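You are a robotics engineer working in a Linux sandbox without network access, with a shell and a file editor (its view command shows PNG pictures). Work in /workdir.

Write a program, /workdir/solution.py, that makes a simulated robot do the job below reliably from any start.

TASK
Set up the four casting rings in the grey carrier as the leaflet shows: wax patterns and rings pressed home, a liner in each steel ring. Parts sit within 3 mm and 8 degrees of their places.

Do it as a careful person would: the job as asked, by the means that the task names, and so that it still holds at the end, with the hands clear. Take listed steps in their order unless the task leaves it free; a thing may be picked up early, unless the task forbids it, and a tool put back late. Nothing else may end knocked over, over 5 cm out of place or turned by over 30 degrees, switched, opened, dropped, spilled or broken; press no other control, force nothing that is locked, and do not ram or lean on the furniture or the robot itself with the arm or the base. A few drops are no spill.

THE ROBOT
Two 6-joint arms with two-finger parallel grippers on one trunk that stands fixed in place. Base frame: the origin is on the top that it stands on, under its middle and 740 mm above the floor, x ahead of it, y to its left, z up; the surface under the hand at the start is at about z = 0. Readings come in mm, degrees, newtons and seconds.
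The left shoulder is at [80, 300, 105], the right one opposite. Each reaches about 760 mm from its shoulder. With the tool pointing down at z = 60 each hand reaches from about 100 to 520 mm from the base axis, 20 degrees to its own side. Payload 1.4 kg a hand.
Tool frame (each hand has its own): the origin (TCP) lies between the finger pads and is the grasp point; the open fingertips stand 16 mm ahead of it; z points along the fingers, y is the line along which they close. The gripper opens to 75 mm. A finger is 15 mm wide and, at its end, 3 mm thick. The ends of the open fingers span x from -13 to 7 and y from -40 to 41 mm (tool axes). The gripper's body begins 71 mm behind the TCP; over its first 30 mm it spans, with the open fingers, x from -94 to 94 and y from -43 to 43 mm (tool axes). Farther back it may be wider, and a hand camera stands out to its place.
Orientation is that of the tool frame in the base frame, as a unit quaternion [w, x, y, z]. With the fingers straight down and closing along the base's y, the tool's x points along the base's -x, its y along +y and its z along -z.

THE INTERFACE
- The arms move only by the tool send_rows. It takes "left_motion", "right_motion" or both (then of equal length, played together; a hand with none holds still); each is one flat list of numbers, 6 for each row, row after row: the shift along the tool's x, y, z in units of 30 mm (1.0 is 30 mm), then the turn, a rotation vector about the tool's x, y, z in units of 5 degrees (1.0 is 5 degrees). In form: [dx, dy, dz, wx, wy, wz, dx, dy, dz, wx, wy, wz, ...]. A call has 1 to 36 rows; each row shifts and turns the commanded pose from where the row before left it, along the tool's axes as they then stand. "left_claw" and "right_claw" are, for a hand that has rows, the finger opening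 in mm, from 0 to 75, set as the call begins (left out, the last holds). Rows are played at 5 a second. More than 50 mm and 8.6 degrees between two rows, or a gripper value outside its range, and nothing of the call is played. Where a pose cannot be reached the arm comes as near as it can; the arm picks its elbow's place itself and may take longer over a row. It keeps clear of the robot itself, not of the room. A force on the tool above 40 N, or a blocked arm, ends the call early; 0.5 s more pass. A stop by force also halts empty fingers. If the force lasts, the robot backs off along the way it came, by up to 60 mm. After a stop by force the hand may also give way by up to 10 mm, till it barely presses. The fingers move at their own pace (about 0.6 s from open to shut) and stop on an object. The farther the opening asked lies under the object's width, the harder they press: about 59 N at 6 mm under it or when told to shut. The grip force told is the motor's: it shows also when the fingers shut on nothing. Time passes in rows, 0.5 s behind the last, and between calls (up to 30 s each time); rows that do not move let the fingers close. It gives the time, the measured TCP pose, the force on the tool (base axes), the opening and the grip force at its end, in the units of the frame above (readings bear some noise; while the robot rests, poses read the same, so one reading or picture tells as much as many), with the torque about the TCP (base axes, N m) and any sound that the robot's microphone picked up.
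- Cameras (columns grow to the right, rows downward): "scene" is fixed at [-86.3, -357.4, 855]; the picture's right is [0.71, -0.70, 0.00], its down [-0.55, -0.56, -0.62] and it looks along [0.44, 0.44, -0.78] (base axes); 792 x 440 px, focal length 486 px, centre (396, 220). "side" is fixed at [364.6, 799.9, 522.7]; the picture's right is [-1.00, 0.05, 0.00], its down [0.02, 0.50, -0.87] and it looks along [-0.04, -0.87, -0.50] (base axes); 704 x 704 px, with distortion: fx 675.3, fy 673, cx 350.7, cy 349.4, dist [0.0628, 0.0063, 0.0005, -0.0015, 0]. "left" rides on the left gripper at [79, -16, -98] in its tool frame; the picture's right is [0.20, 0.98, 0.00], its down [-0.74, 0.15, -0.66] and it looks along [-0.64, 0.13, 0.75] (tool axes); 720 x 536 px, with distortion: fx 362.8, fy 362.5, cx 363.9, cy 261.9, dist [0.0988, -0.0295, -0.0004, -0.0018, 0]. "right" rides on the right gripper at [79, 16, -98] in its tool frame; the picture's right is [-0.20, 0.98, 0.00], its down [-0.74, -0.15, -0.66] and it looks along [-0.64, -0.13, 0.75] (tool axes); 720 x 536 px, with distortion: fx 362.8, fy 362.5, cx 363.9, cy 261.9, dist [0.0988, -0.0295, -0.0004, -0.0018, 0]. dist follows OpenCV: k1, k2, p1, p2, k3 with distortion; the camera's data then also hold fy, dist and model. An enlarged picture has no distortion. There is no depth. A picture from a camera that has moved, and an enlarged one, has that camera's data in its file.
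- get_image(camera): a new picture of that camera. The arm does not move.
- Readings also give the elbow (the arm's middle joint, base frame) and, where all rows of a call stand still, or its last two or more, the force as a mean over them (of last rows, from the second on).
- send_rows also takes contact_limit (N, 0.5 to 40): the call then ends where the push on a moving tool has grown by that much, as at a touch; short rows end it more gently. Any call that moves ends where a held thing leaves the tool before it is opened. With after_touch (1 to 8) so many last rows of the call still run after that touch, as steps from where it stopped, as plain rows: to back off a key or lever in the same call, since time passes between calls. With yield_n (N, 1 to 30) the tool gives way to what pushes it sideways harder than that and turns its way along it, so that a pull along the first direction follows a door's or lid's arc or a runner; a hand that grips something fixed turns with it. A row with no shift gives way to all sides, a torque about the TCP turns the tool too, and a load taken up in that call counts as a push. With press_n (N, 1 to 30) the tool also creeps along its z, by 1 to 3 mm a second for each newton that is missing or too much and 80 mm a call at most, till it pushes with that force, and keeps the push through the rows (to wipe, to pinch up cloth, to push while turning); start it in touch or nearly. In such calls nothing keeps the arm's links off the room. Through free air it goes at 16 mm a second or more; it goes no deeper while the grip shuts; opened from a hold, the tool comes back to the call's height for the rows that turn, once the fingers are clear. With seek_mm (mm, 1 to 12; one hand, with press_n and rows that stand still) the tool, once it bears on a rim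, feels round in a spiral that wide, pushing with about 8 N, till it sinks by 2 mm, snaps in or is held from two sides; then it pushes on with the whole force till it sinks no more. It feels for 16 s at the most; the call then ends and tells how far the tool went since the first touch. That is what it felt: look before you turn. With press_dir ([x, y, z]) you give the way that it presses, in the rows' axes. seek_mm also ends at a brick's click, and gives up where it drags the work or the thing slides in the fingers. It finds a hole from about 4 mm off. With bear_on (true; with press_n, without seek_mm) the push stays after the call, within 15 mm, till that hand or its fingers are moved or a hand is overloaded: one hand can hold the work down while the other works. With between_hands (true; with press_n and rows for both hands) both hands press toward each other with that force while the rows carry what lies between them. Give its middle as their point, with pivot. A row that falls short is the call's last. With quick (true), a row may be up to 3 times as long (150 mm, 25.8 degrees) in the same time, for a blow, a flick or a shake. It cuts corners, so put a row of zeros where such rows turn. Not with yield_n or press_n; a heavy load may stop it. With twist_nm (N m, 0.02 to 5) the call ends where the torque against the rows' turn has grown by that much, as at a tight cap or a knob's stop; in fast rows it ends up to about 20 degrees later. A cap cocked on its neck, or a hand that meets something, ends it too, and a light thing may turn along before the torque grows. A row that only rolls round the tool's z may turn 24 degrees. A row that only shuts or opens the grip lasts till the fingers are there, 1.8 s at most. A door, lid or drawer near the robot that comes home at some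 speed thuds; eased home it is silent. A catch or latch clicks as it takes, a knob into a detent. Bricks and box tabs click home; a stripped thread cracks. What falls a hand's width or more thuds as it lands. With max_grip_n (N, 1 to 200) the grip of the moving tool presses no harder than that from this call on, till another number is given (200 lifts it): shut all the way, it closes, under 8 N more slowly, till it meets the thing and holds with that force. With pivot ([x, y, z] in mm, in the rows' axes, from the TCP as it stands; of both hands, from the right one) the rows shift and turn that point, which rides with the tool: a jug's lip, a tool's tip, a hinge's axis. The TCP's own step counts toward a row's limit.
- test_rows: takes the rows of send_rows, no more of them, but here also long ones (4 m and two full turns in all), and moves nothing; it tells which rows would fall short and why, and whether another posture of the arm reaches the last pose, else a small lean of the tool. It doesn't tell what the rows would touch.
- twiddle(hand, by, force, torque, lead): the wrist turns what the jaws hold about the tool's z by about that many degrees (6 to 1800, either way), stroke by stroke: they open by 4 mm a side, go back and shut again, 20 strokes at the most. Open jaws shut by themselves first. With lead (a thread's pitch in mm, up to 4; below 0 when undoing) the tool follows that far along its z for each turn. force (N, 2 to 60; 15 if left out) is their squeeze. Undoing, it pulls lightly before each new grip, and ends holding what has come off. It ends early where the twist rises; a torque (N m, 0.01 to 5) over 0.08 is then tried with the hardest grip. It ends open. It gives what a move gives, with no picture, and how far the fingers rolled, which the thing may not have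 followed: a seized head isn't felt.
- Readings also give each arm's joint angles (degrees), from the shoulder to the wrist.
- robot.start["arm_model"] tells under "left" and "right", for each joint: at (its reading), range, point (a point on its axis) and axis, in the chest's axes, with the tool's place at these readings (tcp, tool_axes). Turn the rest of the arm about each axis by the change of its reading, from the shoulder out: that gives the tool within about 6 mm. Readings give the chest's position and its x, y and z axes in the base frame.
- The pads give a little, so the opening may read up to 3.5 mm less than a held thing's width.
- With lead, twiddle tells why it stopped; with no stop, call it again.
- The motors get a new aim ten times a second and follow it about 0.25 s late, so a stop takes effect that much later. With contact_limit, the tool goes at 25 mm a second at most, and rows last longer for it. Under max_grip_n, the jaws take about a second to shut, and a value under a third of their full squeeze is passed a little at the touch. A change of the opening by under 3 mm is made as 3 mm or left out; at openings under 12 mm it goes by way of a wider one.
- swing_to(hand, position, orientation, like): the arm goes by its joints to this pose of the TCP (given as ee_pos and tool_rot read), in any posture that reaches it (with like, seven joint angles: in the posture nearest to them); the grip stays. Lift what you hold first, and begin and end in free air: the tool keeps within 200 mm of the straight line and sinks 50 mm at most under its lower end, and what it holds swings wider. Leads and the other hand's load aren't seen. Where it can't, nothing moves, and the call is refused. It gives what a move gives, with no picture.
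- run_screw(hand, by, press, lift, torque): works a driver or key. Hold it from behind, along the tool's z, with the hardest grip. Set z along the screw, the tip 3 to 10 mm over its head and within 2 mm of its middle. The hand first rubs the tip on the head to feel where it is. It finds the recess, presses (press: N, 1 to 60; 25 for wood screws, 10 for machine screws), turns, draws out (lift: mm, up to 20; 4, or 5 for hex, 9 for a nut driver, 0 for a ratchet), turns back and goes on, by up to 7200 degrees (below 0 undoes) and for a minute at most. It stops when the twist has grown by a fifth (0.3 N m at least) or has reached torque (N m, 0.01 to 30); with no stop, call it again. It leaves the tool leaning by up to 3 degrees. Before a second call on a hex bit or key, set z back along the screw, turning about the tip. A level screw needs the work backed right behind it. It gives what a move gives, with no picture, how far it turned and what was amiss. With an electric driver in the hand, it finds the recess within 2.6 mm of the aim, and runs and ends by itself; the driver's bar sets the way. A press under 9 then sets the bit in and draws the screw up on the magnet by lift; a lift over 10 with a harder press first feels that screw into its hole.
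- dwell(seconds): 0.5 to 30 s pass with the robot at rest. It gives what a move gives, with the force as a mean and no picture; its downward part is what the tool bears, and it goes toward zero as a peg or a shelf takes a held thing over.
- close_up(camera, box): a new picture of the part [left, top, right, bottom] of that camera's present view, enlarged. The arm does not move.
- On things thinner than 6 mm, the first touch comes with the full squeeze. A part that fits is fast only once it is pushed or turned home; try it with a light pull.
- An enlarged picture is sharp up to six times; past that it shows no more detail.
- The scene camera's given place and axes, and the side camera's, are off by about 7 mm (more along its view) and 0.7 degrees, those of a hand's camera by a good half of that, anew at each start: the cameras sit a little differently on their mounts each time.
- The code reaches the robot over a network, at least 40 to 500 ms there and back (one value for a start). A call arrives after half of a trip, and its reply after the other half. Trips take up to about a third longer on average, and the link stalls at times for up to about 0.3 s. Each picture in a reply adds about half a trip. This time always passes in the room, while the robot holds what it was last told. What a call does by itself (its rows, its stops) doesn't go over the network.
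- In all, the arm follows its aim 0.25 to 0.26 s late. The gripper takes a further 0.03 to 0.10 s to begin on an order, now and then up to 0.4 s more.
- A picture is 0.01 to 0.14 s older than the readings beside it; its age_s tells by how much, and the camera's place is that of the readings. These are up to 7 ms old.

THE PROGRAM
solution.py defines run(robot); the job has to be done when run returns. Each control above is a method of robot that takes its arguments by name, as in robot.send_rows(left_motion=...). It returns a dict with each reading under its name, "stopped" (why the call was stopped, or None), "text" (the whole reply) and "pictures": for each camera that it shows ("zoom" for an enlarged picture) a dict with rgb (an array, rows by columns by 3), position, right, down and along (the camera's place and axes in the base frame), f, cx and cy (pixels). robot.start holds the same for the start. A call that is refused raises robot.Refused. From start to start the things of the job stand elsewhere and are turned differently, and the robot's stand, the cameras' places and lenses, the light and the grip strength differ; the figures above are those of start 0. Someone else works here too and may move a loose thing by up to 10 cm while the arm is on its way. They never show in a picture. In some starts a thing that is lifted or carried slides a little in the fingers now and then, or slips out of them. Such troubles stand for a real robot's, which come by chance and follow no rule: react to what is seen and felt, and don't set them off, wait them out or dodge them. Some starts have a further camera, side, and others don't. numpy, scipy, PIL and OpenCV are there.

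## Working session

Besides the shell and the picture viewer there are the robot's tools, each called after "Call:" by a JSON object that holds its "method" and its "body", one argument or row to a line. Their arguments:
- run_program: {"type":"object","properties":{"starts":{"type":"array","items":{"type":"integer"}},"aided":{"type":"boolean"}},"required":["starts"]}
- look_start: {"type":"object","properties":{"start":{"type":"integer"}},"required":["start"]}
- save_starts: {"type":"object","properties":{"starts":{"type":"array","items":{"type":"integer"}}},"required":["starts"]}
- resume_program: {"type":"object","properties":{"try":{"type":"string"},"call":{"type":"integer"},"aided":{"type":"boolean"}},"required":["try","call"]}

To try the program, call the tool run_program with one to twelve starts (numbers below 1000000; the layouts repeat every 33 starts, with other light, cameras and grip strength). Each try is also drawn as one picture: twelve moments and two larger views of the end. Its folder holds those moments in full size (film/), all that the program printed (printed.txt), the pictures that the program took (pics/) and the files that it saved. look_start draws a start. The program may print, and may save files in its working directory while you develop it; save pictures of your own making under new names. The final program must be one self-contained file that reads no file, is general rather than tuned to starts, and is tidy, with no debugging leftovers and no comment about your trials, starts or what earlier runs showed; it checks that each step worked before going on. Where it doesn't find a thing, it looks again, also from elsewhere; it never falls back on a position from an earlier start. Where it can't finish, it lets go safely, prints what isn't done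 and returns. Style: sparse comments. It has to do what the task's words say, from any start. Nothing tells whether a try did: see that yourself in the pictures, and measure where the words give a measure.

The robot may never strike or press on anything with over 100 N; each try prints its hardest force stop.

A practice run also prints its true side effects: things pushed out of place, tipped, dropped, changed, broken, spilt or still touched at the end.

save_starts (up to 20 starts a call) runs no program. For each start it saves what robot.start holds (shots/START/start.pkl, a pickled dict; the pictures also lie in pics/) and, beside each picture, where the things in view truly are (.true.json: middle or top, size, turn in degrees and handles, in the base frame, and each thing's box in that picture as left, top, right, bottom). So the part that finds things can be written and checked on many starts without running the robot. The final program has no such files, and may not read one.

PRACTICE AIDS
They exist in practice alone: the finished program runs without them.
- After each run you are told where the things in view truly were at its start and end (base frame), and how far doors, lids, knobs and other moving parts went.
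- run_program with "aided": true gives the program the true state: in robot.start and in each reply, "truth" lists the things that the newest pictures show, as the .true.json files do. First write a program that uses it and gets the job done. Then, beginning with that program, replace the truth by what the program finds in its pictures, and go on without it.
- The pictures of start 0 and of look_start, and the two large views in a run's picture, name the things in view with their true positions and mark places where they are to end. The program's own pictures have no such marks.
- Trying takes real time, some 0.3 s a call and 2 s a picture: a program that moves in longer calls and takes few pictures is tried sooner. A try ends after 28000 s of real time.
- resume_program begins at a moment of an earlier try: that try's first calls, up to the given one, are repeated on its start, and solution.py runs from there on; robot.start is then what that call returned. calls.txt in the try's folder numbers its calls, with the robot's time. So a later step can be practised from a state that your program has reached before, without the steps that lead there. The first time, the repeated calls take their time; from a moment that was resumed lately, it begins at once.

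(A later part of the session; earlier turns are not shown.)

```bash
cd /workdir && cat src/f_job.py
```

```text
# ---------------------------------------------------------------- planning

PAD = np.array([0., 0., 9.])
SPINS = np.arange(0, 360, 10) * DEG
INFEASIBLE = -99
# The height in a part's own frame at which it is gripped.
GRIP = {'base': 15.5, 'pattern': 32, 'ring': 36, 'liner': 42}
# Heights over the table: a part's foot once home, the mouth that it enters, its foot on arrival and when let go.
SEAT = {'base': 8.4, 'pattern': 20.1, 'ring': 13.9, 'liner': 13.9}
MOUTH = {'base': 14, 'pattern': 30.4, 'ring': 25.4, 'liner': 67.9}
ARRIVAL = {'base': 40, 'pattern': 56, 'ring': 72, 'liner': 88}
RELEASE = {'base': 8.4, 'pattern': 23.6, 'ring': 17, 'liner': 63.4}
# How far over its seat a part's foot may stand for a push from above to take it home.
PROUD = {'base': 4, 'pattern': 7.5, 'ring': 7, 'liner': 42}

# To move it aside, a lying pattern may also be taken by its ball, and a lying tube by its rim.
Grip = namedtuple('Grip', 'height girth opening by', defaults=[None])
Plan = namedtuple('Plan', 'worth arm tool hold grip move')


def usual_grip(part, clearance=9):
    return Grip(GRIP[part.kind], 2 * part.shape.radius, min(75, 2 * (part.shape.radius + clearance)))


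def fingertip_height(tools, opening):
    tips = place_balls(tools, finger_balls(FINGER, opening))
    return (tips[..., 2] - tips[..., 3]).min(-1)


def grasps(part, pose, grip, floor=0):
    """Tool poses that take a part, the part's pose in the tool for each, and how much each is disliked."""
    by_ball = grip.by == 'ball'
    pad = np.array([1 if by_ball else -3, 0, 12]) if part.kind == 'pattern' else PAD
    if lean(pose) < 40 * DEG:
        tilts = {'base': (0, 15, 30), 'pattern': (0, 20, 40), 'ring': (0, 15, 30, 45), 'liner': (0, 15, 30)}[part.kind]
        yaws, tilts = grid(SPINS, np.unique(np.outer([-1, 1], tilts))).T
        tools = tool_pose(grip.height * UP, yaws, tilts * DEG) @ shift(*-pad)
        # Fingertips that reach lower than this would jam between a base and its pocket.
        tools = pose @ shift(z=np.maximum(8.5 - fingertip_height(tools, grip.girth), 0)) @ tools
        return tools, inv(tools) @ pose, abs(tilts) / 5 + 25 * abs(tools[:, 2, 1])
    if lean(pose) > 150 * DEG:
        yaws, tilts = grid(SPINS, (-45, -30, 30, 45)).T
        tools = tool_pose(apply(pose, grip.height * UP), yaws, tilts * DEG) @ shift(*-pad)
        return tools, inv(tools) @ pose, abs(tilts) / 8
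    ends, tilts = pose[None], (-45, -30, -15, 0, 15, 30, 34, 38, 42, 46)
    if part.kind in ('ring', 'liner'):
        ends, tilts = np.array([pose, pose @ shift(z=part.shape.height) @ turn(X, np.pi)]), tilts[3:]
    end, way, tilt, roll = grid(range(len(ends)), (1, -1), tilts, (0, -15, 15)).T
    ends, points = ends[end], apply(ends[end], grip.height * UP)
    yaws = np.arctan2(way * ends[:, 1, 2], way * ends[:, 0, 2])
    tools = tool_pose(points, yaws, way * tilt * DEG, roll * DEG) @ shift(*-pad)
    costs = 9. * (roll != 0)
    if part.kind == 'pattern':
        level = np.maximum(points[:, 2] - (5.7 if by_ball else 14), floor) + .7
        tools[:, 2, 3] += level - fingertip_height(tools, grip.opening - 8)
        stem_hidden = np.maximum(tilt + 51 - lean(pose) / DEG, 0)
        costs = 2.2 * costs + (abs(tilt) / 8 if by_ball else stem_hidden / 3)
    return tools, inv(tools) @ ends, costs


def pressing_width(part):
    """The opening at which the fingertips bear on a part's crowns or on either side of its rim."""
    if part.kind == 'pattern':
        return max(0, 2 * part.shape.crowns[0, 0] - 4)
    inner, outer = part.shape.solids[0, :2]
    return inner + outer - (5 if part.kind == 'liner' else 3)


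class Planner(World):
    def holder(self, part):
        """The thing that a part goes into."""
        if part.kind == 'base':
            return self.carrier
        kind = 'ring' if part.kind == 'liner' else 'base'
        return next(p for p in self.parts if (p.kind, p.pocket) == (kind, part.pocket))

    def seat(self, part):
        return shift(*apply(self.carrier.pose, (*POCKETS[part.pocket], 0))[:2], SEAT[part.kind])

    def mouth(self, part):
        return np.r_[self.seat(part)[:2, 3], MOUTH[part.kind]]

    def pocket_mates(self, part):
        return [p for p in self.parts if p.pocket == part.pocket and (p.placed or p is part)]

    def ease(self, arm, tools, width, ignore, least, rises=(0, 25, 55)):
        """The room that an arm has while it comes down to each tool pose, marked down for poses that have failed."""
        q = np.array([arm.joints_for(shift(z=rise) @ tools) for rise in rises])
        ease = np.minimum((arm.slack(q).min(0) / DEG - 3) * 2, 15)
        ok = ease > max(least, 0)
        for poses in q:
            if ok.any():
                ease[ok] = np.minimum(ease[ok], self.room(arm, poses[ok], width, ignore, False, True))
                ok &= ease > least
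        if ok.any():
            for tool in arm.subject.tried[-5:]:
                ease -= 5 * (length(untwist(inv(tool) @ tools) / np.repeat([50, 25 * DEG], 3)) < 1)
        return np.where(ok, ease, INFEASIBLE)

    def fitting_ease(self, arm, part, tools, least=0):
        return self.ease(arm, tools, 2 * part.shape.radius + 10, [part, self.holder(part)], least, (0, 30, 65))

    def fitting(self, arm, part, in_hand, least=0):
        """The best tool pose for setting a held part into its seat, and the room there."""
        tools = shift(*self.seat(part)[:2, 3], RELEASE[part.kind]) @ turn(Z, SPINS) @ inv(in_hand)
        ease, q = self.fitting_ease(arm, part, tools, least), np.nan_to_num(arm.joints_for(tools))
        lever = apply(inv(arm.shoulder @ frames(q)[0]), self.mouth(part))[:, 0]
        ease = np.where(ease > INFEASIBLE, ease - np.maximum(220 - lever, 0) / 12, ease)
        k = (ease - 2 * abs(q[:, 4])).argmax()
        return tools[k], ease[k]

    def pressing(self, part):
        """The arm, the tool pose and the point of the tool for pressing on a part in its seat."""
        yaws, tilts = grid(SPINS, [0, -12, 12, -25, 25]).T
        tips = np.c_[1 - 4.5 * np.sign(tilts), 0 * tilts, 16 + 0 * tilts]
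        tools = tool_pose(apply(self.seat(part), part.shape.height * UP), yaws, tilts * DEG) @ shift(*-tips.T)
        ease = np.array([self.ease(arm, tools, pressing_width(part), self.pocket_mates(part), 0, (-5, 30))
                         for arm in self.arms])
        if ease.max() == INFEASIBLE:
            raise Setback('no room to press on it')
        turned = [length(np.nan_to_num(arm.joints_for(tools)) * [1, 0, 0, 0, 0, 2]) for arm in self.arms]
        worth = ease - abs(tilts) / 3 - turned
        if part.kind == 'pattern':
            crowns = part.shape.crowns @ part.pose[:3, :3].T
            fingertips = np.multiply.outer([-1, 1], part.shape.crowns[0, 0] * tools[:, None, :2, 1])
            worth -= 4 * length(fingertips - (crowns - crowns.mean(0))[:, :2]).min((0, 2))
        side, k = np.unravel_index(worth.argmax(), worth.shape)
        return self.arms[side], tools[k], tips[k]

    def taking_ease(self, arm, part, tools, grip, least):
        """Like ease, for fingers that must also have nothing else between them as they shut."""
        ease = self.ease(arm, tools, grip.opening, [] if grip.by == 'ball' else [part], least)
        ok = ease > INFEASIBLE
        shuts = self.ease(arm, tools[ok], grip.girth, [part], least - 1, [0]) > INFEASIBLE
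        ease[ok] = np.where(shuts, ease[ok], INFEASIBLE)
        return ease

    def direct_plan(self, part, pose, grip, known, floor=0, most=np.inf):
        """The best way of taking a part from a pose straight to its seat."""
        tools, holds, costs = grasps(part, pose, grip, floor)
        plans = []
        for arm in self.arms:
            ease = np.full(len(tools), float(INFEASIBLE))
            for k in np.flatnonzero((costs < most) & (holds[:, 2, 2] < -.45)):
                key = arm.name, *np.round(holds[k, :3, 2] * 20), np.round(inv(holds[k])[2, 3])
                if key not in known:
                    known[key] = self.fitting(arm, part, holds[k], 2.5)[1]
                ease[k] = known[key]
            ok = ease > INFEASIBLE
            ease[ok] = np.minimum(ease[ok], self.taking_ease(arm, part, tools[ok], grip, 2.5))
            plans += [Plan(ease[k] - costs[k] + 5, arm, tools[k], holds[k], grip, None)
                      for k in np.flatnonzero(ease > INFEASIBLE)]
        return max(plans, key=lambda plan: plan.worth, default=Plan(INFEASIBLE, *[None] * 5))

    def plan_with(self, part, grip, aside, leeway):
        """The best plan for a grip. It may be only a move on the table, to where the part can be taken better."""
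        over_carrier = self.carrier.distance(apply(part.pose, [grip.height * UP]) * [1, 1, 0])[0] < 0
        floor, known = 14 * over_carrier, {}
        direct = not (aside or part.overturned or grip.by)
        best = self.direct_plan(part, part.pose, grip, known, floor, np.inf if direct else 0)
        if best.worth < 14:
            tools, holds, costs = grasps(part, part.pose, grip, floor)
            takes = [(arm, self.taking_ease(arm, part, tools, grip, 1 - leeway) - costs - 15) for arm in self.arms]
            for move in self.free_moves(part):
                if best.worth > max(worth.max() for _, worth in takes) + 14:
                    break
                after = max(self.direct_plan(part, move @ part.pose, usual_grip(part), known, most=8).worth - 5, -12)
                for arm, worth in takes:
                    k = np.flatnonzero(worth + after > best.worth)
                    both = np.minimum(worth[k], self.ease(arm, move @ tools[k], grip.opening, [part], 1) - costs[k] - 15)
                    for j, value in zip(k, both + after):
                        if value > best.worth:
                            best = Plan(value, arm, tools[j], holds[j], grip, move)
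        return best

    def plan(self, part, aside, leeway):
        """How to take a part, or None. With leeway the fingers may brush against things."""
        grips = [usual_grip(part), usual_grip(part, 4.5)]
        if part.kind == 'pattern' and lean(part.pose) > 40 * DEG:
            flat = abs(lean(part.pose) - lean(part.rests[0])) < 15 * DEG and part.underside < 4
            grips.insert(2 if flat else 0, Grip(18.5, 8, 17, 'ball'))
        if part.kind in ('ring', 'liner') and lean(part.pose) > 70 * DEG:
            grips.append(grips[-1]._replace(height=part.shape.height - 4, by='rim'))
        if part.kind == 'base' and part.overturned:
            grips = [grip._replace(height=9) for grip in grips]
        first = part.fumbles // 2 % len(grips)
        for grip in grips[first:] + grips[:first]:
            plan = self.plan_with(part, grip, aside, leeway)
            if plan.arm:
                note('plan', part.name, 'worth %.1f' % plan.worth, plan.arm.name, 'tilt %.0f' % (lean(plan.tool @ DOWN) / DEG), 'roll %.0f' % (np.arcsin(plan.tool[2, 1]) / DEG), plan.move is not None, grip, leeway)
                return plan
        return None

    def free_moves(self, part):
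        """Moves that bring a part to a free place on the table. An overturned part is tipped back on the way."""
        places = np.c_[rng.uniform([170, -200], [440, 330], (3000, 2)), np.zeros(3000)]
        places[:, 1] += max(0, self.carrier.pose[1, 3] - 200)
        things = [self.carrier, self.clutter] + self.leaflets + self.loose([part])
        room = np.min([thing.distance(places + z * UP) for thing in things for z in (10, 30)], 0)
        places = places[(room > part.shape.radius + 28) & self.clutter.on_table(places)][:240]
        moves = shift(*places.T) @ turn(Z, rng.uniform(0, 2 * np.pi, len(places))) @ shift(*-part.centre[:2])
        if part.overturned:
            top = part.pose[:3, 2] + rng.normal(size=(len(moves), 3)) * (lean(part.pose) > 150 * DEG)
            goals = rng.uniform(lean(part.rests[0]), (55 if part.kind == 'base' else 105) * DEG, (len(moves), 1))
            angles = np.minimum(lean(part.pose) - goals, rng.uniform(85, 100, goals.shape) * DEG)
            tips = twist(np.c_[0 * top, unit(np.cross(top, UP)) * angles])
            moves = moves @ shift(*part.centre) @ tips @ shift(*-part.centre)
        return shift(z=np.clip(part.underside, 0, 2) - part.lowest(moves @ part.pose)) @ moves


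# ---------------------------------------------------------------- the job

class Job(Planner):
    def leads(self, part):
        """Yields poses near which a loose part may be: as known, by a new look over the table, then in the pockets."""
        for again in (False, True):
            if again:
                part.pose = None
                self.remap()
            if part.pose is not None:
                yield part.pose
            while part.guesses:
                yield part.guesses.pop(0)
        for pocket in sorted(POCKETS, key=lambda pocket: pocket != part.pocket):
            yield self.carrier.pose @ shift(*POCKETS[pocket], SEAT[part.kind])

    def is_possible(self, views, part, rivals):
        """Whether a part can lie at its pose: in its own colour, and inside neither the table, the carrier nor a rival."""
        floor = POCKET_FLOOR if self.carrier.distance(part.centre[None] * [1, 1, 0])[0] < -15 else 0
        if part.kind == 'liner' and self.stands(part) and not self.is_lined(views, part):
            return False
        return part.underside > floor - 5 and part.shows_colour(views) \
            and all(rival.distance(part.centre[None])[0] > -2 for rival in rivals)

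    def inspect(self, part):
        """Looks from two sides for a part, at its pose and around it. Gives a score, the best pose and the pictures."""
        point, others = part.centre, self.loose([part])
        views = [self.look(arm, point, 60 if part.kind == 'pattern' else 80) for arm in self.two_sides(point, 22, [part])]
        self.clutter.carve(views)
        part.pose, score = measure(views, part, part.pose, others + [self.carrier])
        show('inspect', views, part, part.pose, score, part.centre, lean(part.pose) / DEG, part.underside)
        rivals = [p for p in others if p.placed and p.kind == part.kind]
        found = [(score * self.is_possible(views, part, rivals), part.pose, views)]
        if found[0][0] < (.7 if part.kind == 'base' else .55):
            resting = candidates(views, part, point * [1, 1, 0] + grid(*[np.arange(-60, 61, 3.)] * 2, [0]), point)
            starts = [(.04, T) for _, T in sorted(resting, key=lambda pair: -pair[0])[:2]]
            starts += [(.04 if part.kind == 'pattern' else .1, T) for T in anywhere(views, part, point)]
            if part.kind == 'base':
                starts += [(.1, T @ shift(z=17) @ turn(X, np.pi)) for _, T in starts]
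            for doubt, part.pose in starts:
                for _ in range(2):
                    part.pose, score = measure(views, part, part.pose, others + [self.carrier])
                show('around', views, part, part.pose, score, doubt, part.centre, lean(part.pose) / DEG, part.underside)
                if self.is_possible(views, part, rivals + [p for p in others if not p.placed]):
< truncated lines 257-442 >
...rm.in_hand) * [1, 1, 1, 57, 57, 57])
            if arm.line_up(goal, foot, height, tolerance + .15, tries=0) and lean(arm.held.pose) < 3 * DEG:
                break
            arm.line_up(goal, foot, height, tolerance)
        return offset

    def ease_off_rim(self, arm):
        """Moves a held part that has caught on a rim toward its low side, which is already inside."""
        foot = arm.in_hand[:3, 3]
        goal = apply(arm.tool, foot) + 2 * unit(arm.held.pose[:3, 2] * [1, 1, 0])
        arm.settle(foot, goal, np.diag([1, 1, .6]), .8, arm.tool, 2)

    def enter(self, arm, witness):
        """Lowers the held part into its place as far as it may be let go."""
        part = arm.held
        # A base is aimed 1 mm away from the camera's side, to clear the pocket's rim there.
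        mouth, bias = self.mouth(part), -unit(arm.tool[:3, 0] * [1, 1, 0]) * (part.kind == 'base')
        # The foot comes down along an arc, which crosses the axis at the first of these depths and ends at the second.
        crossing, depth = {'base': (0, 5), 'pattern': (2.5, 6.8), 'ring': (1.5, 4), 'liner': (.5, 4.5)}[part.kind]
        clearance = 3 if part.kind == 'liner' else 4.5
        for _ in range(6):
            offset = self.hold_over(arm, witness, mouth + bias - crossing * UP, crossing + clearance)
            arm.lower(arm.in_hand[:3, 3], mouth[2] + offset[2] - depth)
            note('lowered', apply(arm.tool, arm.in_hand[:3, 3]) - offset - mouth)
            offset = self.sight(arm, witness)
            miss = part.pose[:3, 3] - mouth
            note('seen at', miss, lean(part.pose) / DEG)
            if part.kind in ('base', 'liner') and lean(part.pose) > 3 * DEG:
                self.ease_off_rim(arm)
                offset = self.sight(arm, witness)
                miss = part.pose[:3, 3] - mouth
                note('seen at', miss, 'after easing', lean(part.pose) / DEG)
            if part.kind == 'liner':
                inside = miss[2] < -2 and length(miss[:2]) < 1.6 and lean(part.pose) < 6 * DEG
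            else:
                inside = miss[2] < (-1 if part.kind == 'base' else 2.5 - depth) and length(miss[:2]) < 3.5
            if inside or part.snapped:
                if part.kind == 'ring' and not part.snapped:
                    arm.glide(self.upright(arm, offset + [*mouth[:2], RELEASE['ring']]), step=6)
                    part.pose = shift(*-offset) @ arm.tool @ arm.in_hand
                return
            if part.kind == 'liner':
                bias[:2] = np.clip(bias - .6 * miss, -1.2, 1.2)[:2]
            arm.rise(max(mouth[2] + 5 - part.pose[2, 3], 4))
        raise Setback('it does not go in')

    def insert(self, arm):
        part = arm.held
        x, y = self.seat(part)[:2, 3]
        for _ in range(3):
            tool, ease = self.fitting(arm, part, arm.in_hand)
            note('fitting', ease, 'tilt %.0f' % (lean(tool @ DOWN) / DEG))
            if ease == INFEASIBLE:
                raise Setback('no room for the hand')
            self.park(arm.partner)
            self.travel(arm, arm.joints_for(shift(z=ARRIVAL[part.kind] - RELEASE[part.kind]) @ tool))
            witness = self.call_witness(arm, part, tool) if part.kind != 'base' else None
            part.tried.append(tool)
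            offset = self.sight(arm, witness, 22, (2, 1, 2, .06, .06, .06))
            if self.fitting_ease(arm, part, self.upright(arm, [x, y, RELEASE[part.kind]])[None], -1) > INFEASIBLE:
                break
        if part.kind == 'ring':
            arm.glide(self.upright(arm, offset + [x, y, ARRIVAL['ring'] - 8]))
        arm.glide(arm.hover(self.upright(arm, offset + self.mouth(part)), arm.in_hand[:3, 3], 6))
        self.enter(arm, witness)
        part.placed, part.doubted, part.tried = True, False, []
        self.let_go(arm)

    def let_go(self, arm):
        width = arm.width
        if arm.held:
            width = 2 * arm.held.shape.radius if arm.held.soft else width
            arm.held.squash, arm.held = np.eye(4), None
        width = min(75, width + 13)
        arm.grip(width, 200)
        if arm.width < width - 7:
            note('jammed', arm.width, width)
            arm.grip(arm.width)
            arm.rise(5)
            arm.grip(width)
        arm.rise(60)

    def set_down(self, arm, tool):
        """Lays the held part on the table."""
        part = arm.held
        self.travel(arm, arm.joints_for(shift(z=55) @ tool))
        arm.glide(shift(z=5) @ tool)
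        arm.lower(PAD, apply(tool, PAD)[2])
        note('set down', (apply(arm.tool, PAD) - apply(tool, PAD))[2])
        part.pose = shift(z=tool[2, 3] - arm.tool[2, 3]) @ arm.tool @ arm.in_hand
        self.let_go(arm)

    def is_lined(self, views, liner):
        """Whether a steel ring is dull inside. A bare one mirrors the colour of its base."""
        seat = self.seat(liner)
        wall = (liner.shape.radius - 1.5) * spokes(24)[0] + np.arange(20, 47, 3)[:, None, None] * UP
        wall = apply(seat, wall.reshape(-1, 3))
        samples = []
        for view in views:
            top = wall + (view.eye - wall) * (MOUTH['liner'] - wall[:, 2:]) / (view.eye[2] - wall[:, 2:])
            seen = view.shows(wall) & (length((top - seat[:3, 3])[:, :2]) < liner.shape.radius - 2.5)
            samples += list(view.sample(view.chroma(), view.project(wall[seen])) - view.arm.cast)
        note('lined', len(samples), np.median(samples, 0) if samples else None)
        return len(samples) > 10 and length(np.median(samples, 0)) < .4

    def askew(self, views, part):
        """The likeliest pose of a part that leans on the rim of what it goes into."""
        heading, tilt, depth = grid(SPINS, np.arange(0, 56, 4) * DEG, np.arange(0, 25, 4)).T
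        r = 2 if part.kind == 'pattern' else part.shape.radius
        poses = shift(*self.mouth(part)) @ turn(Z, heading) @ shift(r + 1) @ turn(Y, tilt) @ shift(-r, 0, -depth)
        poses = poses[depth * np.cos(tilt) < MOUTH[part.kind] - SEAT[part.kind] + 1]
        return best_spin(views, part, poses[likeness(views, part, poses, 2.5).argmax()])

    def stands(self, part):
        """Whether a part stands in its place, so that a push from above would take it home."""
        miss = part.pose[:3, 3] - self.seat(part)[:3, 3]
        straight = lean(part.pose) < (15 if part.kind == 'pattern' else 9) * DEG
        return length(miss[:2]) < 3 and miss[2] < PROUD[part.kind] and straight

    def review(self, views, part):
        """Measures a part that was put in its place. Tells whether it stands there."""
        seat, screens = self.seat(part), self.loose([part]) + [self.carrier]
        pivot = shift(*self.mouth(part) - 4 * UP)
        narrow = np.array([.7, .7, 1.5, .09, .09, .15] if part.kind == 'pattern' else [.7, .7, 1.5, .04, .04, .001])
        wide = np.maximum(narrow * 2, [2, 2, 4, .1, .1, 0])
        starts = [best_spin(views, part, seat, screens), shift(z=seat[2, 3] + 1 - part.pose[2, 3]) @ part.pose]
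        if part.kind == 'liner':
            starts = [seat] if self.is_lined(views, part) else []
        found = [search(views, part.shape, start, pivot, narrow, screens, 1.3) for start in starts]
        if part.kind == 'liner' or max(score for _, score in found) < .62:
            pose, score = hunt(views, part.shape, self.askew(views, part), pivot, wide, screens)
            found.append((pose, score - .03))
        pose, score = max(found, key=lambda pair: pair[1])
        show('review', views, part, pose, score, pose[:3, 3] - seat[:3, 3], lean(pose) / DEG, np.array([f[1] for f in found]) * 100, screens=screens)
        if score > .4:
            part.pose = pose
        return score > .4 and self.stands(part)

    def examine(self, part):
        """Looks at a part's place from two sides. A part that is not in it counts as loose again."""
        sides = self.two_sides(self.mouth(part), 20, self.pocket_mates(part))
        views = self.trusted([self.anchored(arm, part, 12) for arm in sides], part)
        if not any(self.review(views, part) for _ in range(2)):
            part.placed = False
            raise Setback('it does not stand in its place')

    def is_home(self, part, tolerance=1.):
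        above, straight = part.pose[2, 3] - SEAT[part.kind], lean(part.pose) < 3.5 * DEG * tolerance
        if part.snaps:
            return part.snapped or part.presses > 2 and straight and above < .7
        return straight and above < 2.2 * tolerance

    def come_over(self, part):
        """Brings a hand over a part in its place, ready to press on it."""
        arm, tool, tip = self.pressing(part)
        self.park(arm.partner)
        self.travel(arm, arm.joints_for(shift(z=18 + part.pose[2, 3] - SEAT[part.kind]) @ tool), pressing_width(part))
        return arm, tool, tip, self.anchored(arm, part, 12)

    def press_home(self, part):
        """Presses on a part with the fingertips, harder each time until it is heard to snap in."""
        arm, tool, tip, view = self.come_over(part)
        part.tried.append(tool)
        if not view:
            raise Setback('its place cannot be seen from above')
        top, centred = part.shape.height * UP, shift(*view.offset) @ tool
        goal = shift(*apply(part.pose, top) - apply(self.seat(part), top)) @ centred
        for again in range(3):
            if again:
                arm.rise(8)
            arm.line_up(goal, tip, 4, .6)
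            arm.lower(tip, apply(goal, tip)[2] + .5)
            if length((apply(arm.tool, tip) - apply(goal, tip))[:2]) < 3:
                break
        note('touch', apply(arm.tool, tip) - apply(goal, tip))
        track = []
        for force in (9, 17, 25, 33) if part.snaps else (4 if part.kind == 'liner' else 10,):
            track.append(apply(arm.tool, tip) - apply(centred, tip))
            sunk, slid = min(track[-1][2], 1), length((track[-1] - track[:2][-1])[:2])
            if sunk < -4 or slid > 4.5 or part.snapped:
                break
            arm.press(shift(z=(sunk - 1.5) * part.snaps) @ centred, tip, force)
        part.presses += 1
        arm.glide(shift(z=18) @ goal)
        arm.rise(30)

    def secure(self, part):
        """Checks a part in its place, and presses on it unless it is home."""
        doubted, part.doubted = part.doubted, True
        if not part.snapped:
            view = None if doubted else self.come_over(part)[3]
            if not (view and self.review([view], part) and (part.snaps or self.is_home(part, .8))):
                self.examine(part)
        if not self.is_home(part):
            self.press_home(part)
            if not part.snapped:
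                self.examine(part)
            if not self.is_home(part):
                raise Setback('it did not go home')
        part.pose = self.seat(part) @ turn(Z, np.arctan2(part.pose[1, 0], part.pose[0, 0]))
        part.done, part.doubted = True, False

    def carry(self, part, aside=False):
        """Takes a part to its place, or to a free spot from where it can be taken better."""
        self.locate(part)
        if part.placed:
            return
        plan = self.plan(part, aside, 0)
        neighbours = [p for p in self.loose([part]) if not p.placed and length(p.centre - part.centre) < 150]
        if not plan and neighbours and not aside and part.cleared < 3:
            part.cleared += 1
            return self.carry(min(neighbours, key=lambda p: length(p.centre - part.centre)), True)
        plan = plan or self.plan(part, aside, 4) or self.plan(part, aside, 9)
        if not plan:
            raise Setback('no way to take it')
        self.pick(part, plan)
        if plan.move is None:
            self.insert(plan.arm)
        else:
            self.set_down(plan.arm, plan.move @ plan.arm.taken_at)

    def install(self, part):
        for arm in self.arms:
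            arm.subject = part
        if self.in_doubt:
            self.remap()
            self.in_doubt = False
        for _ in range(3):
            if not part.placed:
                self.carry(part)
        if not part.placed:
            raise Setback('it cannot be taken the right way')
        self.secure(part)
        for arm in self.arms:
            arm.shyness = 0

    def put_back(self, arm):
        """Lays the held part on the table, by choice where it was taken."""
        part = arm.held
        arm.rise(np.clip(80 - (arm.tool @ arm.in_hand)[2, 3], 5, 70))
        part.pose = arm.taken_at @ arm.in_hand
        tools = np.vstack([[shift(z=max(0, -part.underside))], self.free_moves(part)]) @ arm.taken_at
        worth = self.ease(arm, tools, arm.width + 13, [part], -3) + rng.uniform(0, 2, len(tools))
        worth[0] += 8 if part.underside < 4 else -20
        arm.subject.tried.append(tools[worth.argmax()])
        self.set_down(arm, tools[worth.argmax()])

    def free_hands(self):
        """Puts down what a hand holds and lifts the hands clear."""
        for _ in range(4):
            for arm in sorted(self.arms, key=lambda arm: bool(arm.held)):
                try:
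                    if arm.held and arm.width < 1:
                        part, arm.held = arm.held, None
                        part.pose, part.squash = shift(*arm.tool[:2, 3]) @ part.rests[0], np.eye(4)
                    if arm.held:
                        self.put_back(arm)
                    elif arm.tool[2, 3] < 75:
                        self.let_go(arm)
                    self.park(arm)
                except FAILURES as reason:
                    note('free hands', arm.name, reason)

    def next_part(self):
        """The next part by the leaflet. One that keeps failing waits for the rest of its step, unless it is in the way."""
        def rank(part):
            in_the_way = part.tries and part.pose is not None and not part.placed \
                and self.carrier.distance(part.centre[None])[0] < 20
            return list(SEAT).index(part.kind), -1 if in_the_way else part.tries // 2

        due = [part for k, part in enumerate(self.parts) if not part.done and part.tries < 9
               and all(p.done for p in self.parts[:k] if p.pocket == part.pocket)]
        return min(due, key=rank, default=None)

    def work(self):
        for part in iter(self.next_part, None):
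            try:
                checkpoint(self, part)
                self.install(part)
            except FAILURES as reason:
                note('SETBACK', part.name, reason)
                part.trouble, part.tries = str(reason), part.tries + 1
                self.free_hands()
            if any(arm.held for arm in self.arms):
                raise Setback('a part cannot be put down')


def run(robot):
    job = Job(robot)
    try:
        job.map_table()
        job.work()
    except FAILURES as reason:
        print('Stopped early:', reason)
    job.free_hands()
    for part in job.parts:
        if not part.done:
            print(f'Not done: the {part.name} ({part.trouble}).')
```

```bash
cd /workdir && sed -n 255,445p src/f_job.py
```

```text
                show('around', views, part, part.pose, score, doubt, part.centre, lean(part.pose) / DEG, part.underside)
                if self.is_possible(views, part, rivals + [p for p in others if not p.placed]):
                    found.append((score - doubt, part.pose, views))
        return max(found, key=lambda entry: entry[0])

    def locate(self, part):
        """Finds and measures a loose part and its close neighbours. The more often it has failed, the longer it looks."""
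        score, pose, views = 0, None, None
        for part.pose in self.leads(part):
            try:
                score, pose, views = max((score, pose, views), self.inspect(part), key=lambda entry: entry[0])
            except Setback as reason:
                note('cannot inspect', reason)
            if score > min(.45 + .04 * part.tries, .62):
                break
        part.missed = score < .42
        if part.missed:
            part.pose, part.tries = None, part.tries + 1
            raise Setback('it was not found')
        part.pose, part.guesses = pose, part.guesses if score < .62 else []
        part.placed = part.doubted = self.stands(part)
        if abs(part.underside) < 4:
            part.pose = shift(z=-part.underside) @ pose
        self.clutter.explain([part])
        for other in self.loose([part]):
            poses = [other.pose] + other.guesses * (other.kind == 'pattern')
            near = [T for T in poses if length(apply(T, other.middle) - part.centre) < 50]
            if near and not other.placed:
                pose, score = measure(views, other, near[0], self.loose([other]))
                show('neighbour', views, other, pose, score, apply(pose, other.middle), lean(pose) / DEG)
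                other.pose = pose if score > .45 else other.pose

    def pick(self, part, plan):
        arm, grip = plan.arm, plan.grip
        part.pose, part.snapped, part.presses = plan.tool @ plan.hold, False, 0
        arm.subject.tried.append(plan.tool)
        self.park(arm.partner)
        self.travel(arm, arm.joints_for(shift(z=55) @ plan.tool), grip.opening)
        view = self.look(arm, part.centre, 32 if part.kind == 'pattern' else 52)
        pose, score = search([view], part.shape, part.pose, shift(*part.centre), [2, 2, .7, .01, .01, .03],
                             self.loose([part]), 2.)
        show('pregrasp', [view], part, pose, score)
        if score < .36:
            raise Setback('it has moved')
        tool = shift(*(apply(pose, part.middle) - part.centre) * [1, 1, part.kind != 'pattern']) @ plan.tool
        part.pose = pose
        arm.line_up(tool, PAD, 7, 1.)
        rest = arm.lower(PAD, apply(tool, PAD)[2])
        note('grasp miss', untwist(inv(tool) @ arm.tool) * [1, 1, 1, 57, 57, 57], rest)
        part.fumbles += 1
        if rest > 5:
            self.in_doubt |= rest > 15
            raise Setback('the fingers met something')
        arm.grip(0, 2 if part.soft else 14 if part.kind == 'pattern' else 30)
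        arm.play([arm.aim], hold=2)
        note('width', arm.width, grip.girth)
        if not (1 - part.give) * grip.girth < arm.width < grip.girth + 2.5:
            raise Setback('the grip missed it')
        arm.held, arm.in_hand, arm.taken_at, part.fumbles = part, inv(arm.tool) @ part.pose, arm.tool, 0
        arm.in_hand[1, 3] -= apply(arm.in_hand, grip.height * UP)[1]
        arm.rise(55)
        if part.kind != 'pattern':
            view = self.look(arm, apply(arm.tool @ arm.in_hand, part.middle), 45)
            self.in_fingers(arm, [view], arm.tool, np.array([2, 1, 2, .03, .06, .03]))

    def in_fingers(self, arm, views, tool, spread):
        """Measures the held part, which may have slid in the fingers."""
        part = arm.held
        if part.soft:
            across = np.r_[arm.in_hand[1, :2], 0, 0]
            part.squash = np.eye(4) - np.outer(across, across) * max(0, 1 - (arm.width + 1.3) / 2 / part.shape.radius)
        start, pivot = tool @ arm.in_hand @ part.squash, tool @ shift(*apply(arm.in_hand, GRIP[part.kind] * UP))
        pose, score = search(views, part.shape, start, pivot, spread, self.loose(), 1.3)
        if score < .68:
            slid = search(views, part.shape, start, pivot, np.maximum(spread, [4, 1, 4, .04, .14, .04]), self.loose(), 2.5)
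            pose, score = slid if slid[1] > score + .05 else (pose, score)
        if score < .4:
            swung = hunt(views, part.shape, start, pivot, [6, 2, 6, .08, .3, .08], self.loose())
            pose, score = swung if swung[1] > score + .1 else (pose, score)
        pose = pose @ inv(part.squash)
        show('held', views, part, pose, score, untwist(inv(pivot) @ pose @ inv(arm.in_hand) @ inv(tool) @ pivot) * [1, 1, 1, 57, 57, 57], screens=self.loose())
        if score < .3:
            raise Setback('it cannot be made out in the fingers')
        arm.in_hand, part.pose = inv(tool) @ pose, pose

    def assembly(self):
        """The carrier with the rims of the parts that are home in it."""
        rims = [(*POCKETS[p.pocket], SEAT[p.kind] + z, r) for p in self.parts if p.done and p.kind in ('base', 'ring')
                for _, _, z, r in p.shape.circles if z == p.shape.walls[0][3]]
        return Shape(circles=self.carrier.shape.circles[4:] + rims, lines=self.carrier.shape.lines)

    def anchored(self, arm, part, height):
        """A picture of a part's place, its camera set right by the thing that the part goes into.

        Where the hand hides that, its surroundings or the last correction from close by serve; failing both it gives None.
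        """
        def register(view, shape, pose, before, doubts, screens, tilt):
            found = []
            for doubt in doubts:
                spread = np.array([2, 2, 2, tilt, tilt, .005]) * doubt
                seen, score = search([view], shape, shift(*before) @ pose, shift(*before + mouth), spread, screens,
                                     1 + .5 * doubt)
                found.append((score - .04 * doubt, score, apply(seen @ inv(pose), mouth) - mouth))
                if score > .65:
                    break
            return max(found, key=lambda entry: entry[0])[1:]

        holder, mouth = self.holder(part), self.mouth(part)
        view = self.look(arm, mouth + height * UP, 62 if part.kind == 'base' else 48)
        screens, tilt = self.loose([holder]) + [self.carrier] * (part.kind != 'base'), .003 if part.kind == 'base' else .015
        if arm.held or arm.partner.held:
            screens.append(part)
        known = arm.anchor is not None and length(arm.anchor.eye - view.eye) < 50
        before = arm.anchor.offset if known else np.zeros(3)
        score, offset = register(view, holder.shape, holder.pose, before, (.4, 1, 3)[not known:], screens, tilt)
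        if score < .55 and part.kind != 'base':
            around, rough = register(self.look(arm, mouth, 100), self.assembly(), self.carrier.pose, before, (1, 3),
                                     screens + [holder], .004)
            note('around', around, rough, 'own', score, offset)
            if around > .5:
                known, before = True, rough
                score, offset = register(view, holder.shape, holder.pose, before, (.4,), screens, tilt)
        view.sure = score > .38
        view.offset = offset if view.sure else before
        self.in_doubt |= length(view.offset) > 11
        show('anchor', [view], holder, shift(*view.offset) @ holder.pose, score, view.offset, screens=screens)
        view.pose = shift(*-view.offset) @ view.pose
        arm.anchor = view if view.sure or known else None
        return arm.anchor

    def trusted(self, views, part):
        """The anchored pictures. If none shows the thing that a part goes into, that is to be looked for again."""
        views, holder = [view for view in views if view], self.holder(part)
        if not any(view.sure for view in views):
            self.in_doubt = True
            if holder is not self.carrier:
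                holder.done, holder.doubted = False, True
            raise Setback('its place is not where it was')
        return views

    def call_witness(self, arm, part, tool):
        """Brings the other hand's camera to where it sees from the side how a part is set in. Gives its arm, or None."""
        other, mouth = arm.partner, self.mouth(part)
        hover = shift(z=mouth[2] - RELEASE[part.kind] + 5) @ tool
        try:
            q, eyes, worth = self.viewpoints(other, mouth, 14, self.pocket_mates(part))
            rays = unit(mouth - eyes)
            worth += length(np.cross(rays, unit(mouth - (hover @ arm.mount)[:3, 3]))) - 1.5 * abs(rays[:, 2] + .55)
            hand = np.vstack([place_balls(hover, finger_balls(FINGER_FILLING, arm.width)),
                              arm.balls(arm.joints_for(hover), arm.width, load=False)]) + [0, 0, 0, 2]
            foot = mouth + grid([-.8, 0, .8], [-.8, 0, .8], [0, 1]) * [part.shape.radius, part.shape.radius, 22]
            worth -= [2 * blocked(eye, foot, hand).mean() for eye in eyes]
            for rise in (0, 35, 65):
                gap = self.apart(other.balls(q, 0), arm, arm.joints_for(shift(z=rise) @ tool))
                worth[~(gap > 35 + arm.shyness)] = INFEASIBLE
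            if worth.max() > INFEASIBLE:
                self.travel(other, q[worth.argmax()], 0)
                note('witness', eyes[worth.argmax()] - mouth, worth.max())
                return other
        except Setback:
            pass
        return None

    def sight(self, arm, witness, height=5, spread=(1.2, 1, 1.2, .02, .03, .02)):
        """Measures the held part against its place. Gives the shift from the pictures to the arm's reckoning."""
        part = arm.held
        part.pose = arm.tool @ arm.in_hand
        views = self.trusted([self.anchored(each, part, height) for each in (arm, witness) if each], part)
        if views[0].arm is not arm:
            raise Setback('the hand does not see its place')
        self.in_fingers(arm, views, shift(*-views[0].offset) @ arm.tool, spread)
        return views[0].offset

    def upright(self, arm, place):
        """The tool pose nearest to the present one that holds the part upright at a place."""
        axis = (arm.tool @ arm.in_hand)[:3, 2]
        tool = twist(np.r_[0, 0, 0, unit(np.cross(axis, UP)) * np.arccos(min(axis[2], 1))]) @ arm.tool
        return shift(*place - (tool @ arm.in_hand)[:3, 3]) @ tool

    def hold_over(self, arm, witness, place, height):
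        """Lines the held part up at a height over a place, by what the cameras see."""
        tolerance = .7 if arm.held.snaps else .45
        for _ in range(5):
            offset = self.sight(arm, witness)
            foot, goal = arm.in_hand[:3, 3], self.upright(arm, place + offset)
            if self.fitting_ease(arm, arm.held, shift(*-offset) @ goal[None], -4)[0] == INFEASIBLE:
                raise Setback('it has turned in the fingers')
            note('off hover', untwist(inv(arm.hover(goal, foot, height) @ arm.in_hand) @ arm.tool @ arm.in_hand) * [1, 1, 1, 57, 57, 57])
            if arm.line_up(goal, foot, height, tolerance + .15, tries=0) and lean(arm.held.pose) < 3 * DEG:
                break
            arm.line_up(goal, foot, height, tolerance)
```

```bash
cd /workdir && cat src/b_arm.py
```

```text
# ---------------------------------------------------------------- one arm

STIFFNESS = np.array([80, 80, 80, 10, 10, 10.])
FRICTION = np.array([.42, .7, .9, 1.2, 1.1, 1.]) * DEG
JITTER = np.array([.12, .18, .18, .2, .2, .2]) * DEG
# What is calibrated: the arm's mount, the camera's mount, joint offsets, joint flex and backlash.
ERROR_MEAN = np.r_[np.zeros(18), np.array([0, .03, .03, .45, .6, .5, -.17, -.07, -.03, -.06, -.12, -.07]) * DEG]
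ERROR_SPREAD = np.r_[10, 5, 4, np.array([.7, 1, .7]) * DEG, 3, 3, 3, [.4 * DEG] * 3, [3 * DEG] * 6,
                     np.array([.01, .08, .08, .25, .25, .25] + [.07] * 6) * DEG]


class Arm:
    def __init__(self, robot, name):
        self.robot, self.name, self.side = robot, name, 1 if name == 'left' else -1
        self.shoulder = shift(60, 300 * self.side, 105)
        self.mount = shift(78.6, -16.3 * self.side, -98) @ turn(Z, -(90 + 11.7 * self.side) * DEG) \
            @ turn(X, 41.06 * DEG) @ turn(Z, np.pi)
        self.low, self.high = np.array([[-145, -88, -88, -178, -88, -118], [145, 118, 85, -2, 88, 118]]) * DEG
        self.lens = robot.start['pictures'][name]
        self.errors, self.cast = ERROR_MEAN.copy(), np.zeros(2, np.float32)
        self.lag_precision = np.tile(np.diag([1 / .3, 1 / .1, 1 / .4, 1 / .1]) ** 2, (6, 1, 1))
        self.lag_evidence = np.array([self.lag_precision[j] @ [FRICTION[j], .05 * DEG, 0, 0] for j in range(6)])
        self.held, self.in_hand, self.taken_at, self.fingertip = None, None, None, None
        self.partner, self.subject, self.anchor, self.shyness = None, None, None, 0
        self.read(robot.start)
        self.aim, self.opening = self.q.copy(), self.width

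    def call(self, control, **arguments):
        """Works one of the robot's controls and listens for the part at hand to snap home."""
        try:
            reply = getattr(self.robot, control)(**arguments)
        except self.robot.Refused as reason:
            raise Refusal(str(reason)) from reason
        if self.subject and 'heard: snap' in reply['text']:
            self.subject.snapped = self.subject.snaps
        return reply

    def move(self, control, **arguments):
        """Reads both arms after a move, since the resting one creeps."""
        reply = self.call(control, **arguments)
        for arm in (self, self.partner):
            arm.read(reply)
        return reply

    def read(self, reply):
        a, s = reply[self.name + '_joint angles'], self.side
        q = np.array([-s * a[0], a[1], a[3] - 90, a[4] - 90, s * (a[5] - 90), s * a[6]]) * DEG
        J = jacobian(q)[:3] / .13
        miss = (reply[self.name + '_ee_pos'] - self.nominal(q)[:3, 3]) / .13
        self.q = q + np.linalg.solve(J.T @ J + np.eye(6) / (.035 * DEG) ** 2, J.T @ miss)
        self.width = reply[self.name + '_width']

    def nominal(self, q):
        return self.shoulder @ frames(q)[6]

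    def bent(self, q, strain=0., errors=None):
        """True joint angles for motor angles q; strain is the aim's lead over them."""
        e = self.errors if errors is None else errors
        return q + e[12:18] + e[18:24] * gravity(q) + e[24:30] * np.tanh(4 * strain / DEG)

    def base(self, errors=None):
        return self.shoulder @ twist((self.errors if errors is None else errors)[:6])

    def lens_pose(self, errors=None):
        return self.mount @ twist((self.errors if errors is None else errors)[6:12])

    def tool_at(self, q, strain=0., errors=None):
        return self.base(errors) @ frames(self.bent(q, strain, errors))[6]

    @property
    def tool(self):
        return self.tool_at(self.q, self.aim - self.q)

    def joints_for(self, T):
        true = solve(inv(self.base()) @ T)
        return 2 * true - self.bent(true)

    def slack(self, q):
        """The distance to the nearest joint limit."""
        return np.nan_to_num(np.minimum(q - self.low, self.high - q).min(-1), nan=-1)

    def balls(self, q, width, load=True):
        """The balls of the hand with its load, then of the wrist, the forearm and the upper arm."""
        F, base, hand = frames(self.bent(q)), self.base(), hand_balls(self.side, width)
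        if load and self.held:
            hand = np.vstack([hand, place_balls(self.in_hand, self.held.shape.balls)])
        return np.concatenate([place_balls(base @ F[k], b) for k, b in [(6, hand), *LIMBS.items()]], -2)

    def body_gap(self, q, balls):
        """The distance from the arm's balls to the trunk, the arms' roots and its own upper arm."""
        p, r = balls[..., :3], balls[..., 3]
        F = frames(self.bent(q))
        shoulder, elbow = ((self.base() @ f)[..., None, :3, 3] for f in F[1:3])
        near, far = (segment_distance(p, (60, y, 0), (60, y, 90)) - 66 for y in (300 * self.side, -300 * self.side))
        own = np.minimum(near, segment_distance(p, shoulder, elbow) - 56)
        trunk = np.minimum.reduce([far, segment_distance(p, (0, 0, 0), (-200, 0, 700)) - 45,
                                   segment_distance(p, (0, 0, 0), (0, 0, 60)) - 68])
        wrist_ahead = (inv(F[0]) @ F[4])[..., 0, 3] - 40
        return np.minimum.reduce([(own - r)[..., :-10].min(-1), (trunk - r)[..., :-3].min(-1), wrist_ahead])

    def zone_gap(self, q, width):
        """The distance from the hand, as the controller reckons it, to the zones that it keeps round the arms' roots."""
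        balls = place_balls(self.nominal(q), hand_balls(self.side, width))
        p = balls[..., :3]
        p[..., 1] = abs(p[..., 1])
        gap = np.minimum(segment_distance(p, (64, 221, 39), (64, 379, 39)) - 46, length(p - (60, 300, 92)) - 78)
        return (gap - balls[..., 3]).min(-1)

    def lag_terms(self, q, way):
        load = gravity(q)
        return np.stack([way, way * abs(load), np.ones(6), load], -1)

    def lead(self, q, way):
        """How far the aim must lie beyond q to overcome friction and sag, short of what counts as a blocked arm."""
        weights = np.linalg.solve(self.lag_precision, self.lag_evidence[..., None])[..., 0]
        lead = (self.lag_terms(q, way) * weights).sum(-1)
        return lead / max(1, length(jacobian(q)[:3] @ lead) / 22)

    def learn_lag(self, way):
        terms = self.lag_terms(self.q, way) * abs(way)[:, None] / .2
        self.lag_precision += terms[:, :, None] * terms[:, None, :]
        self.lag_evidence += terms * (self.aim - self.q)[:, None] / .2

    def play(self, aims, hold=1, width=None, test=False, **options):
        """Sends joint aims as rows, split so that no row is too long."""
        path = [self.aim]
        for aim in list(aims) + [aims[-1]] * hold:
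            aim = np.clip(aim, self.low + .2 * DEG, self.high - .2 * DEG)
            for count in itertools.count(1):
                q = np.linspace(path[-1], aim, count + 1)
                steps = self.steps(q)
                if length(steps[:, :3]).max() < 45 and length(steps[:, 3:]).max() < 8.2 * DEG:
                    break
            path += list(q[1:])
        if width is not None:
            self.opening = options[self.name + '_claw'] = float(width)
        for i in range(0, len(path) - 1, 36):
            q = np.array(path[i:i + 37])
            rows = {self.name + '_motion': (self.steps(q) / np.repeat([30, 5 * DEG], 3)).ravel().tolist()}
            if test and 'fall short' in self.call('test_rows', **rows)['text']:
                note('refused', self.robot.last['text'][:200], q[0] / DEG, q[-1] / DEG)
                self.shyness += 12
                raise Refusal('the arm cannot go there')
            reply = self.move('send_rows', **rows, **options)
            self.aim = q[-1]
            if reply['stopped'] or 'out of reach' in reply['text']:
                note('short', [l for l in reply['text'].split('\n') if not l.startswith(('left_', 'right_', 'chest', 'clock'))], self.q / DEG, self.aim / DEG)
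                self.shyness += 12 * (not reply['stopped'])
                self.recover()
                raise Setback(reply['stopped'] or 'the arm fell short')
            if self.held and self.width < 1:
                raise Setback('it slipped from the fingers')

    def steps(self, q):
        T = self.nominal(q)
        return untwist(inv(T[:-1]) @ T[1:])

    def swing(self, q):
        """Sets the commanded pose absolutely."""
        T = self.nominal(q)
        self.move('swing_to', hand=self.name, position=T[:3, 3].tolist(),
                  orientation=np.roll(Rotation.from_matrix(T[:3, :3]).as_quat(), 1).tolist())
        self.aim = q.copy()

    def recover(self):
        """After a stop the commanded poses of both arms are unknown: rises into free air and sets them anew."""
        if not self.held and self.width > self.opening + 2:
            self.opening = min(75., self.width + 10)
            self.move('send_rows', **{self.name + '_motion': [0.] * 12, self.name + '_claw': self.opening})
        T = self.nominal(self.q)
        count = int(np.clip((120 - T[2, 3]) / 10, 1, 7))
        row = np.r_[T[2, :3] / 3, 0, 0, 0]
        self.move('send_rows', **{self.name + '_motion': np.tile(row, count).tolist()})
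        for arm, q in ((self, self.q), (self.partner, self.partner.aim)):
            try:
                arm.swing(np.clip(q, arm.low + DEG, arm.high - DEG))
            except Refusal:
                arm.aim = arm.q.copy()

    def follow(self, path, step=40., hold=1, **options):
        """Moves through joint waypoints, leading each joint by its friction."""
        aims, last, way = [], self.q, np.zeros(6)
        for q in path:
            travel = q - last
            way = np.where(abs(travel) > .1 * DEG, np.sign(travel), way)
            reach = abs(jacobian(q)[:3] @ travel).sum()
            count = int(max(reach / step, abs(travel).max() / (step * .19 * DEG))) + 1
            lead = self.lead(q, way)
            aims += [p + lead for p in np.linspace(last, q, count + 1)[1:]] + [q + lead] * (count > 2)
            last = q
        self.play(aims, hold, test=True, **options)
        if hold:
            self.learn_lag(way * (abs(travel) > 2 * DEG))

    def glide(self, goal, step=12., **options):
        """Moves the tool to a pose along a straight line."""
        start = self.tool
        move = np.r_[goal[:3, 3] - start[:3, 3], untwist(inv(start) @ goal)[3:]]
        count = int(max(length(move[:3]) / step, length(move[3:]) / (5 * DEG))) + 1
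        poses = [shift(*move[:3] * t) @ start @ twist(np.r_[0, 0, 0, move[3:] * t])
                 for t in np.linspace(0, 1, count + 1)[1:]]
        path = self.joints_for(np.array(poses))
        if self.slack(path).min() < -2 * DEG:
            raise Setback('out of reach')
        self.follow(path, **options)

    def rise(self, height):
        """Lifts the tool straight up as far as it can go, and the rest of the way with the shoulder."""
        path = self.joints_for(shift(z=np.linspace(0, height, int(height / 12) + 2)[1:]) @ self.tool)
        within = np.logical_and.accumulate(self.slack(path) > min(0, self.slack(self.q) - DEG))
        path = list(path[within])
        if not within.all():
            q = path[-1] if path else self.q
            path.append(q + height * (1 - within.mean()) / jacobian(q)[2, 1] * np.eye(6)[1])
        self.follow(path)

    def grip(self, width, force=None):
        options = {} if force is None else {'max_grip_n': float(force)}
        self.play([self.aim], hold=0, width=width, **options)

    def step_joints(self, change):
        """Moves only the joints with a change; friction keeps the others where they are."""
        way = np.sign(change)
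        lead = self.lead(self.q, way)
        lead += way * np.clip(way * (self.aim - self.q - lead), 0, 2 * DEG)
        self.play([np.where(way != 0, self.q + change + lead, self.aim)], hold=2)

    def settle(self, point, goal, weights, tolerance, attitude, tries=8):
        """Brings a point of the tool to a goal. Each joint that moves adds its own jitter, so few are used."""
        for attempt in range(tries + 1):
            T = self.tool
            miss, held_up = weights @ (goal - apply(T, point)), attempt and length(goal - apply(T, point)) > 15
            if length(miss) < tolerance or attempt == tries or held_up:
                return length(miss) < tolerance
            twist_weights = np.array([.25, .25, .1]) / DEG
            miss = np.r_[miss, twist_weights * untwist(attitude @ inv(T))[3:]]
            J = jacobian(self.bent(self.q), point)
            J = np.vstack([weights @ J[:3], twist_weights[:, None] * J[3:]])
            options = []
            for used in itertools.product((0, 1), repeat=6):
                change = np.linalg.lstsq(J * used, miss, rcond=1e-6)[0] * used
                if any(used) and self.slack(self.q + change) > min(1.5 * DEG, self.slack(self.q) - .1 * DEG):
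                    cost = ((J @ change - miss) ** 2).sum() + ((J * used * JITTER) ** 2).sum()
                    options.append((cost, tuple(change)))
            if not options:
                return False
            self.step_joints(np.array(min(options)[1]))

    def descent(self, q, point):
        """The joint change that lowers a point of the tool by 1 mm: the shoulder alone, if its lever is long enough."""
        J = jacobian(self.bent(q), point)
        straight = np.r_[0, np.linalg.lstsq(J[:, 1:4], -np.eye(6)[2], rcond=None)[0], 0, 0]
        share = np.clip((190 + J[2, 1]) / 40, 0, 1)
        return share * straight + (1 - share) * np.eye(6)[1] / max(-J[2, 1], 150)

    def lower(self, point, height):
        """Lowers a point of the tool to a height. Gives how far it stays above."""
        for attempt in range(3):
            above = apply(self.tool, point)[2] - height
            if above < .7 or attempt and above > 4.5:
                break
            self.step_joints(min(above, 12 if attempt == 0 else 3) * self.descent(self.q, point))
        return apply(self.tool, point)[2] - height

    def hover(self, goal, point, height):
        """The pose from which lowering a point by this height leads to a goal."""
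        q = self.joints_for(goal)
        if np.isnan(q).any():
            raise Setback('out of reach')
        return self.tool_at(q - height * self.descent(q, point))

    def line_up(self, goal, point, height, tolerance, tries=8):
        """Brings a point of the tool to where lowering takes it to the goal. Tells whether it is there."""
        hover = self.hover(goal, point, height)
        drift = (apply(goal, point) - apply(hover, point)) / height
        weights = np.array([[1, 0, drift[0]], [0, 1, drift[1]], [0, 0, .25 * tolerance]])
        if tries and length(untwist(inv(hover @ shift(*point)) @ self.tool @ shift(*point)) * [1, 1, 1, 120, 120, 40]) > 6:
            self.glide(hover)
        return self.settle(point, apply(hover, point), weights, tolerance, hover, tries)

    def press(self, goal, point, force):
        """Pushes straight down at a point of the tool, by aiming each joint beyond a goal as far as its spring asks."""
        q = self.joints_for(goal)
        rest = q + self.lead(q, np.zeros(6))
        bend = -force / 1000 * jacobian(self.bent(q), point)[2] / STIFFNESS
        self.play(np.vstack([np.linspace(self.aim, rest, 4)[1:], np.linspace(rest, rest + bend, 11)[1:]]), hold=3)
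        note('   force', np.array(self.robot.last[self.name + '_ft_force']), apply(self.tool, point) - apply(goal, point))
        self.play(np.linspace(self.aim, self.q + self.lead(self.q, np.zeros(6)), 5)[1:], hold=2)
```

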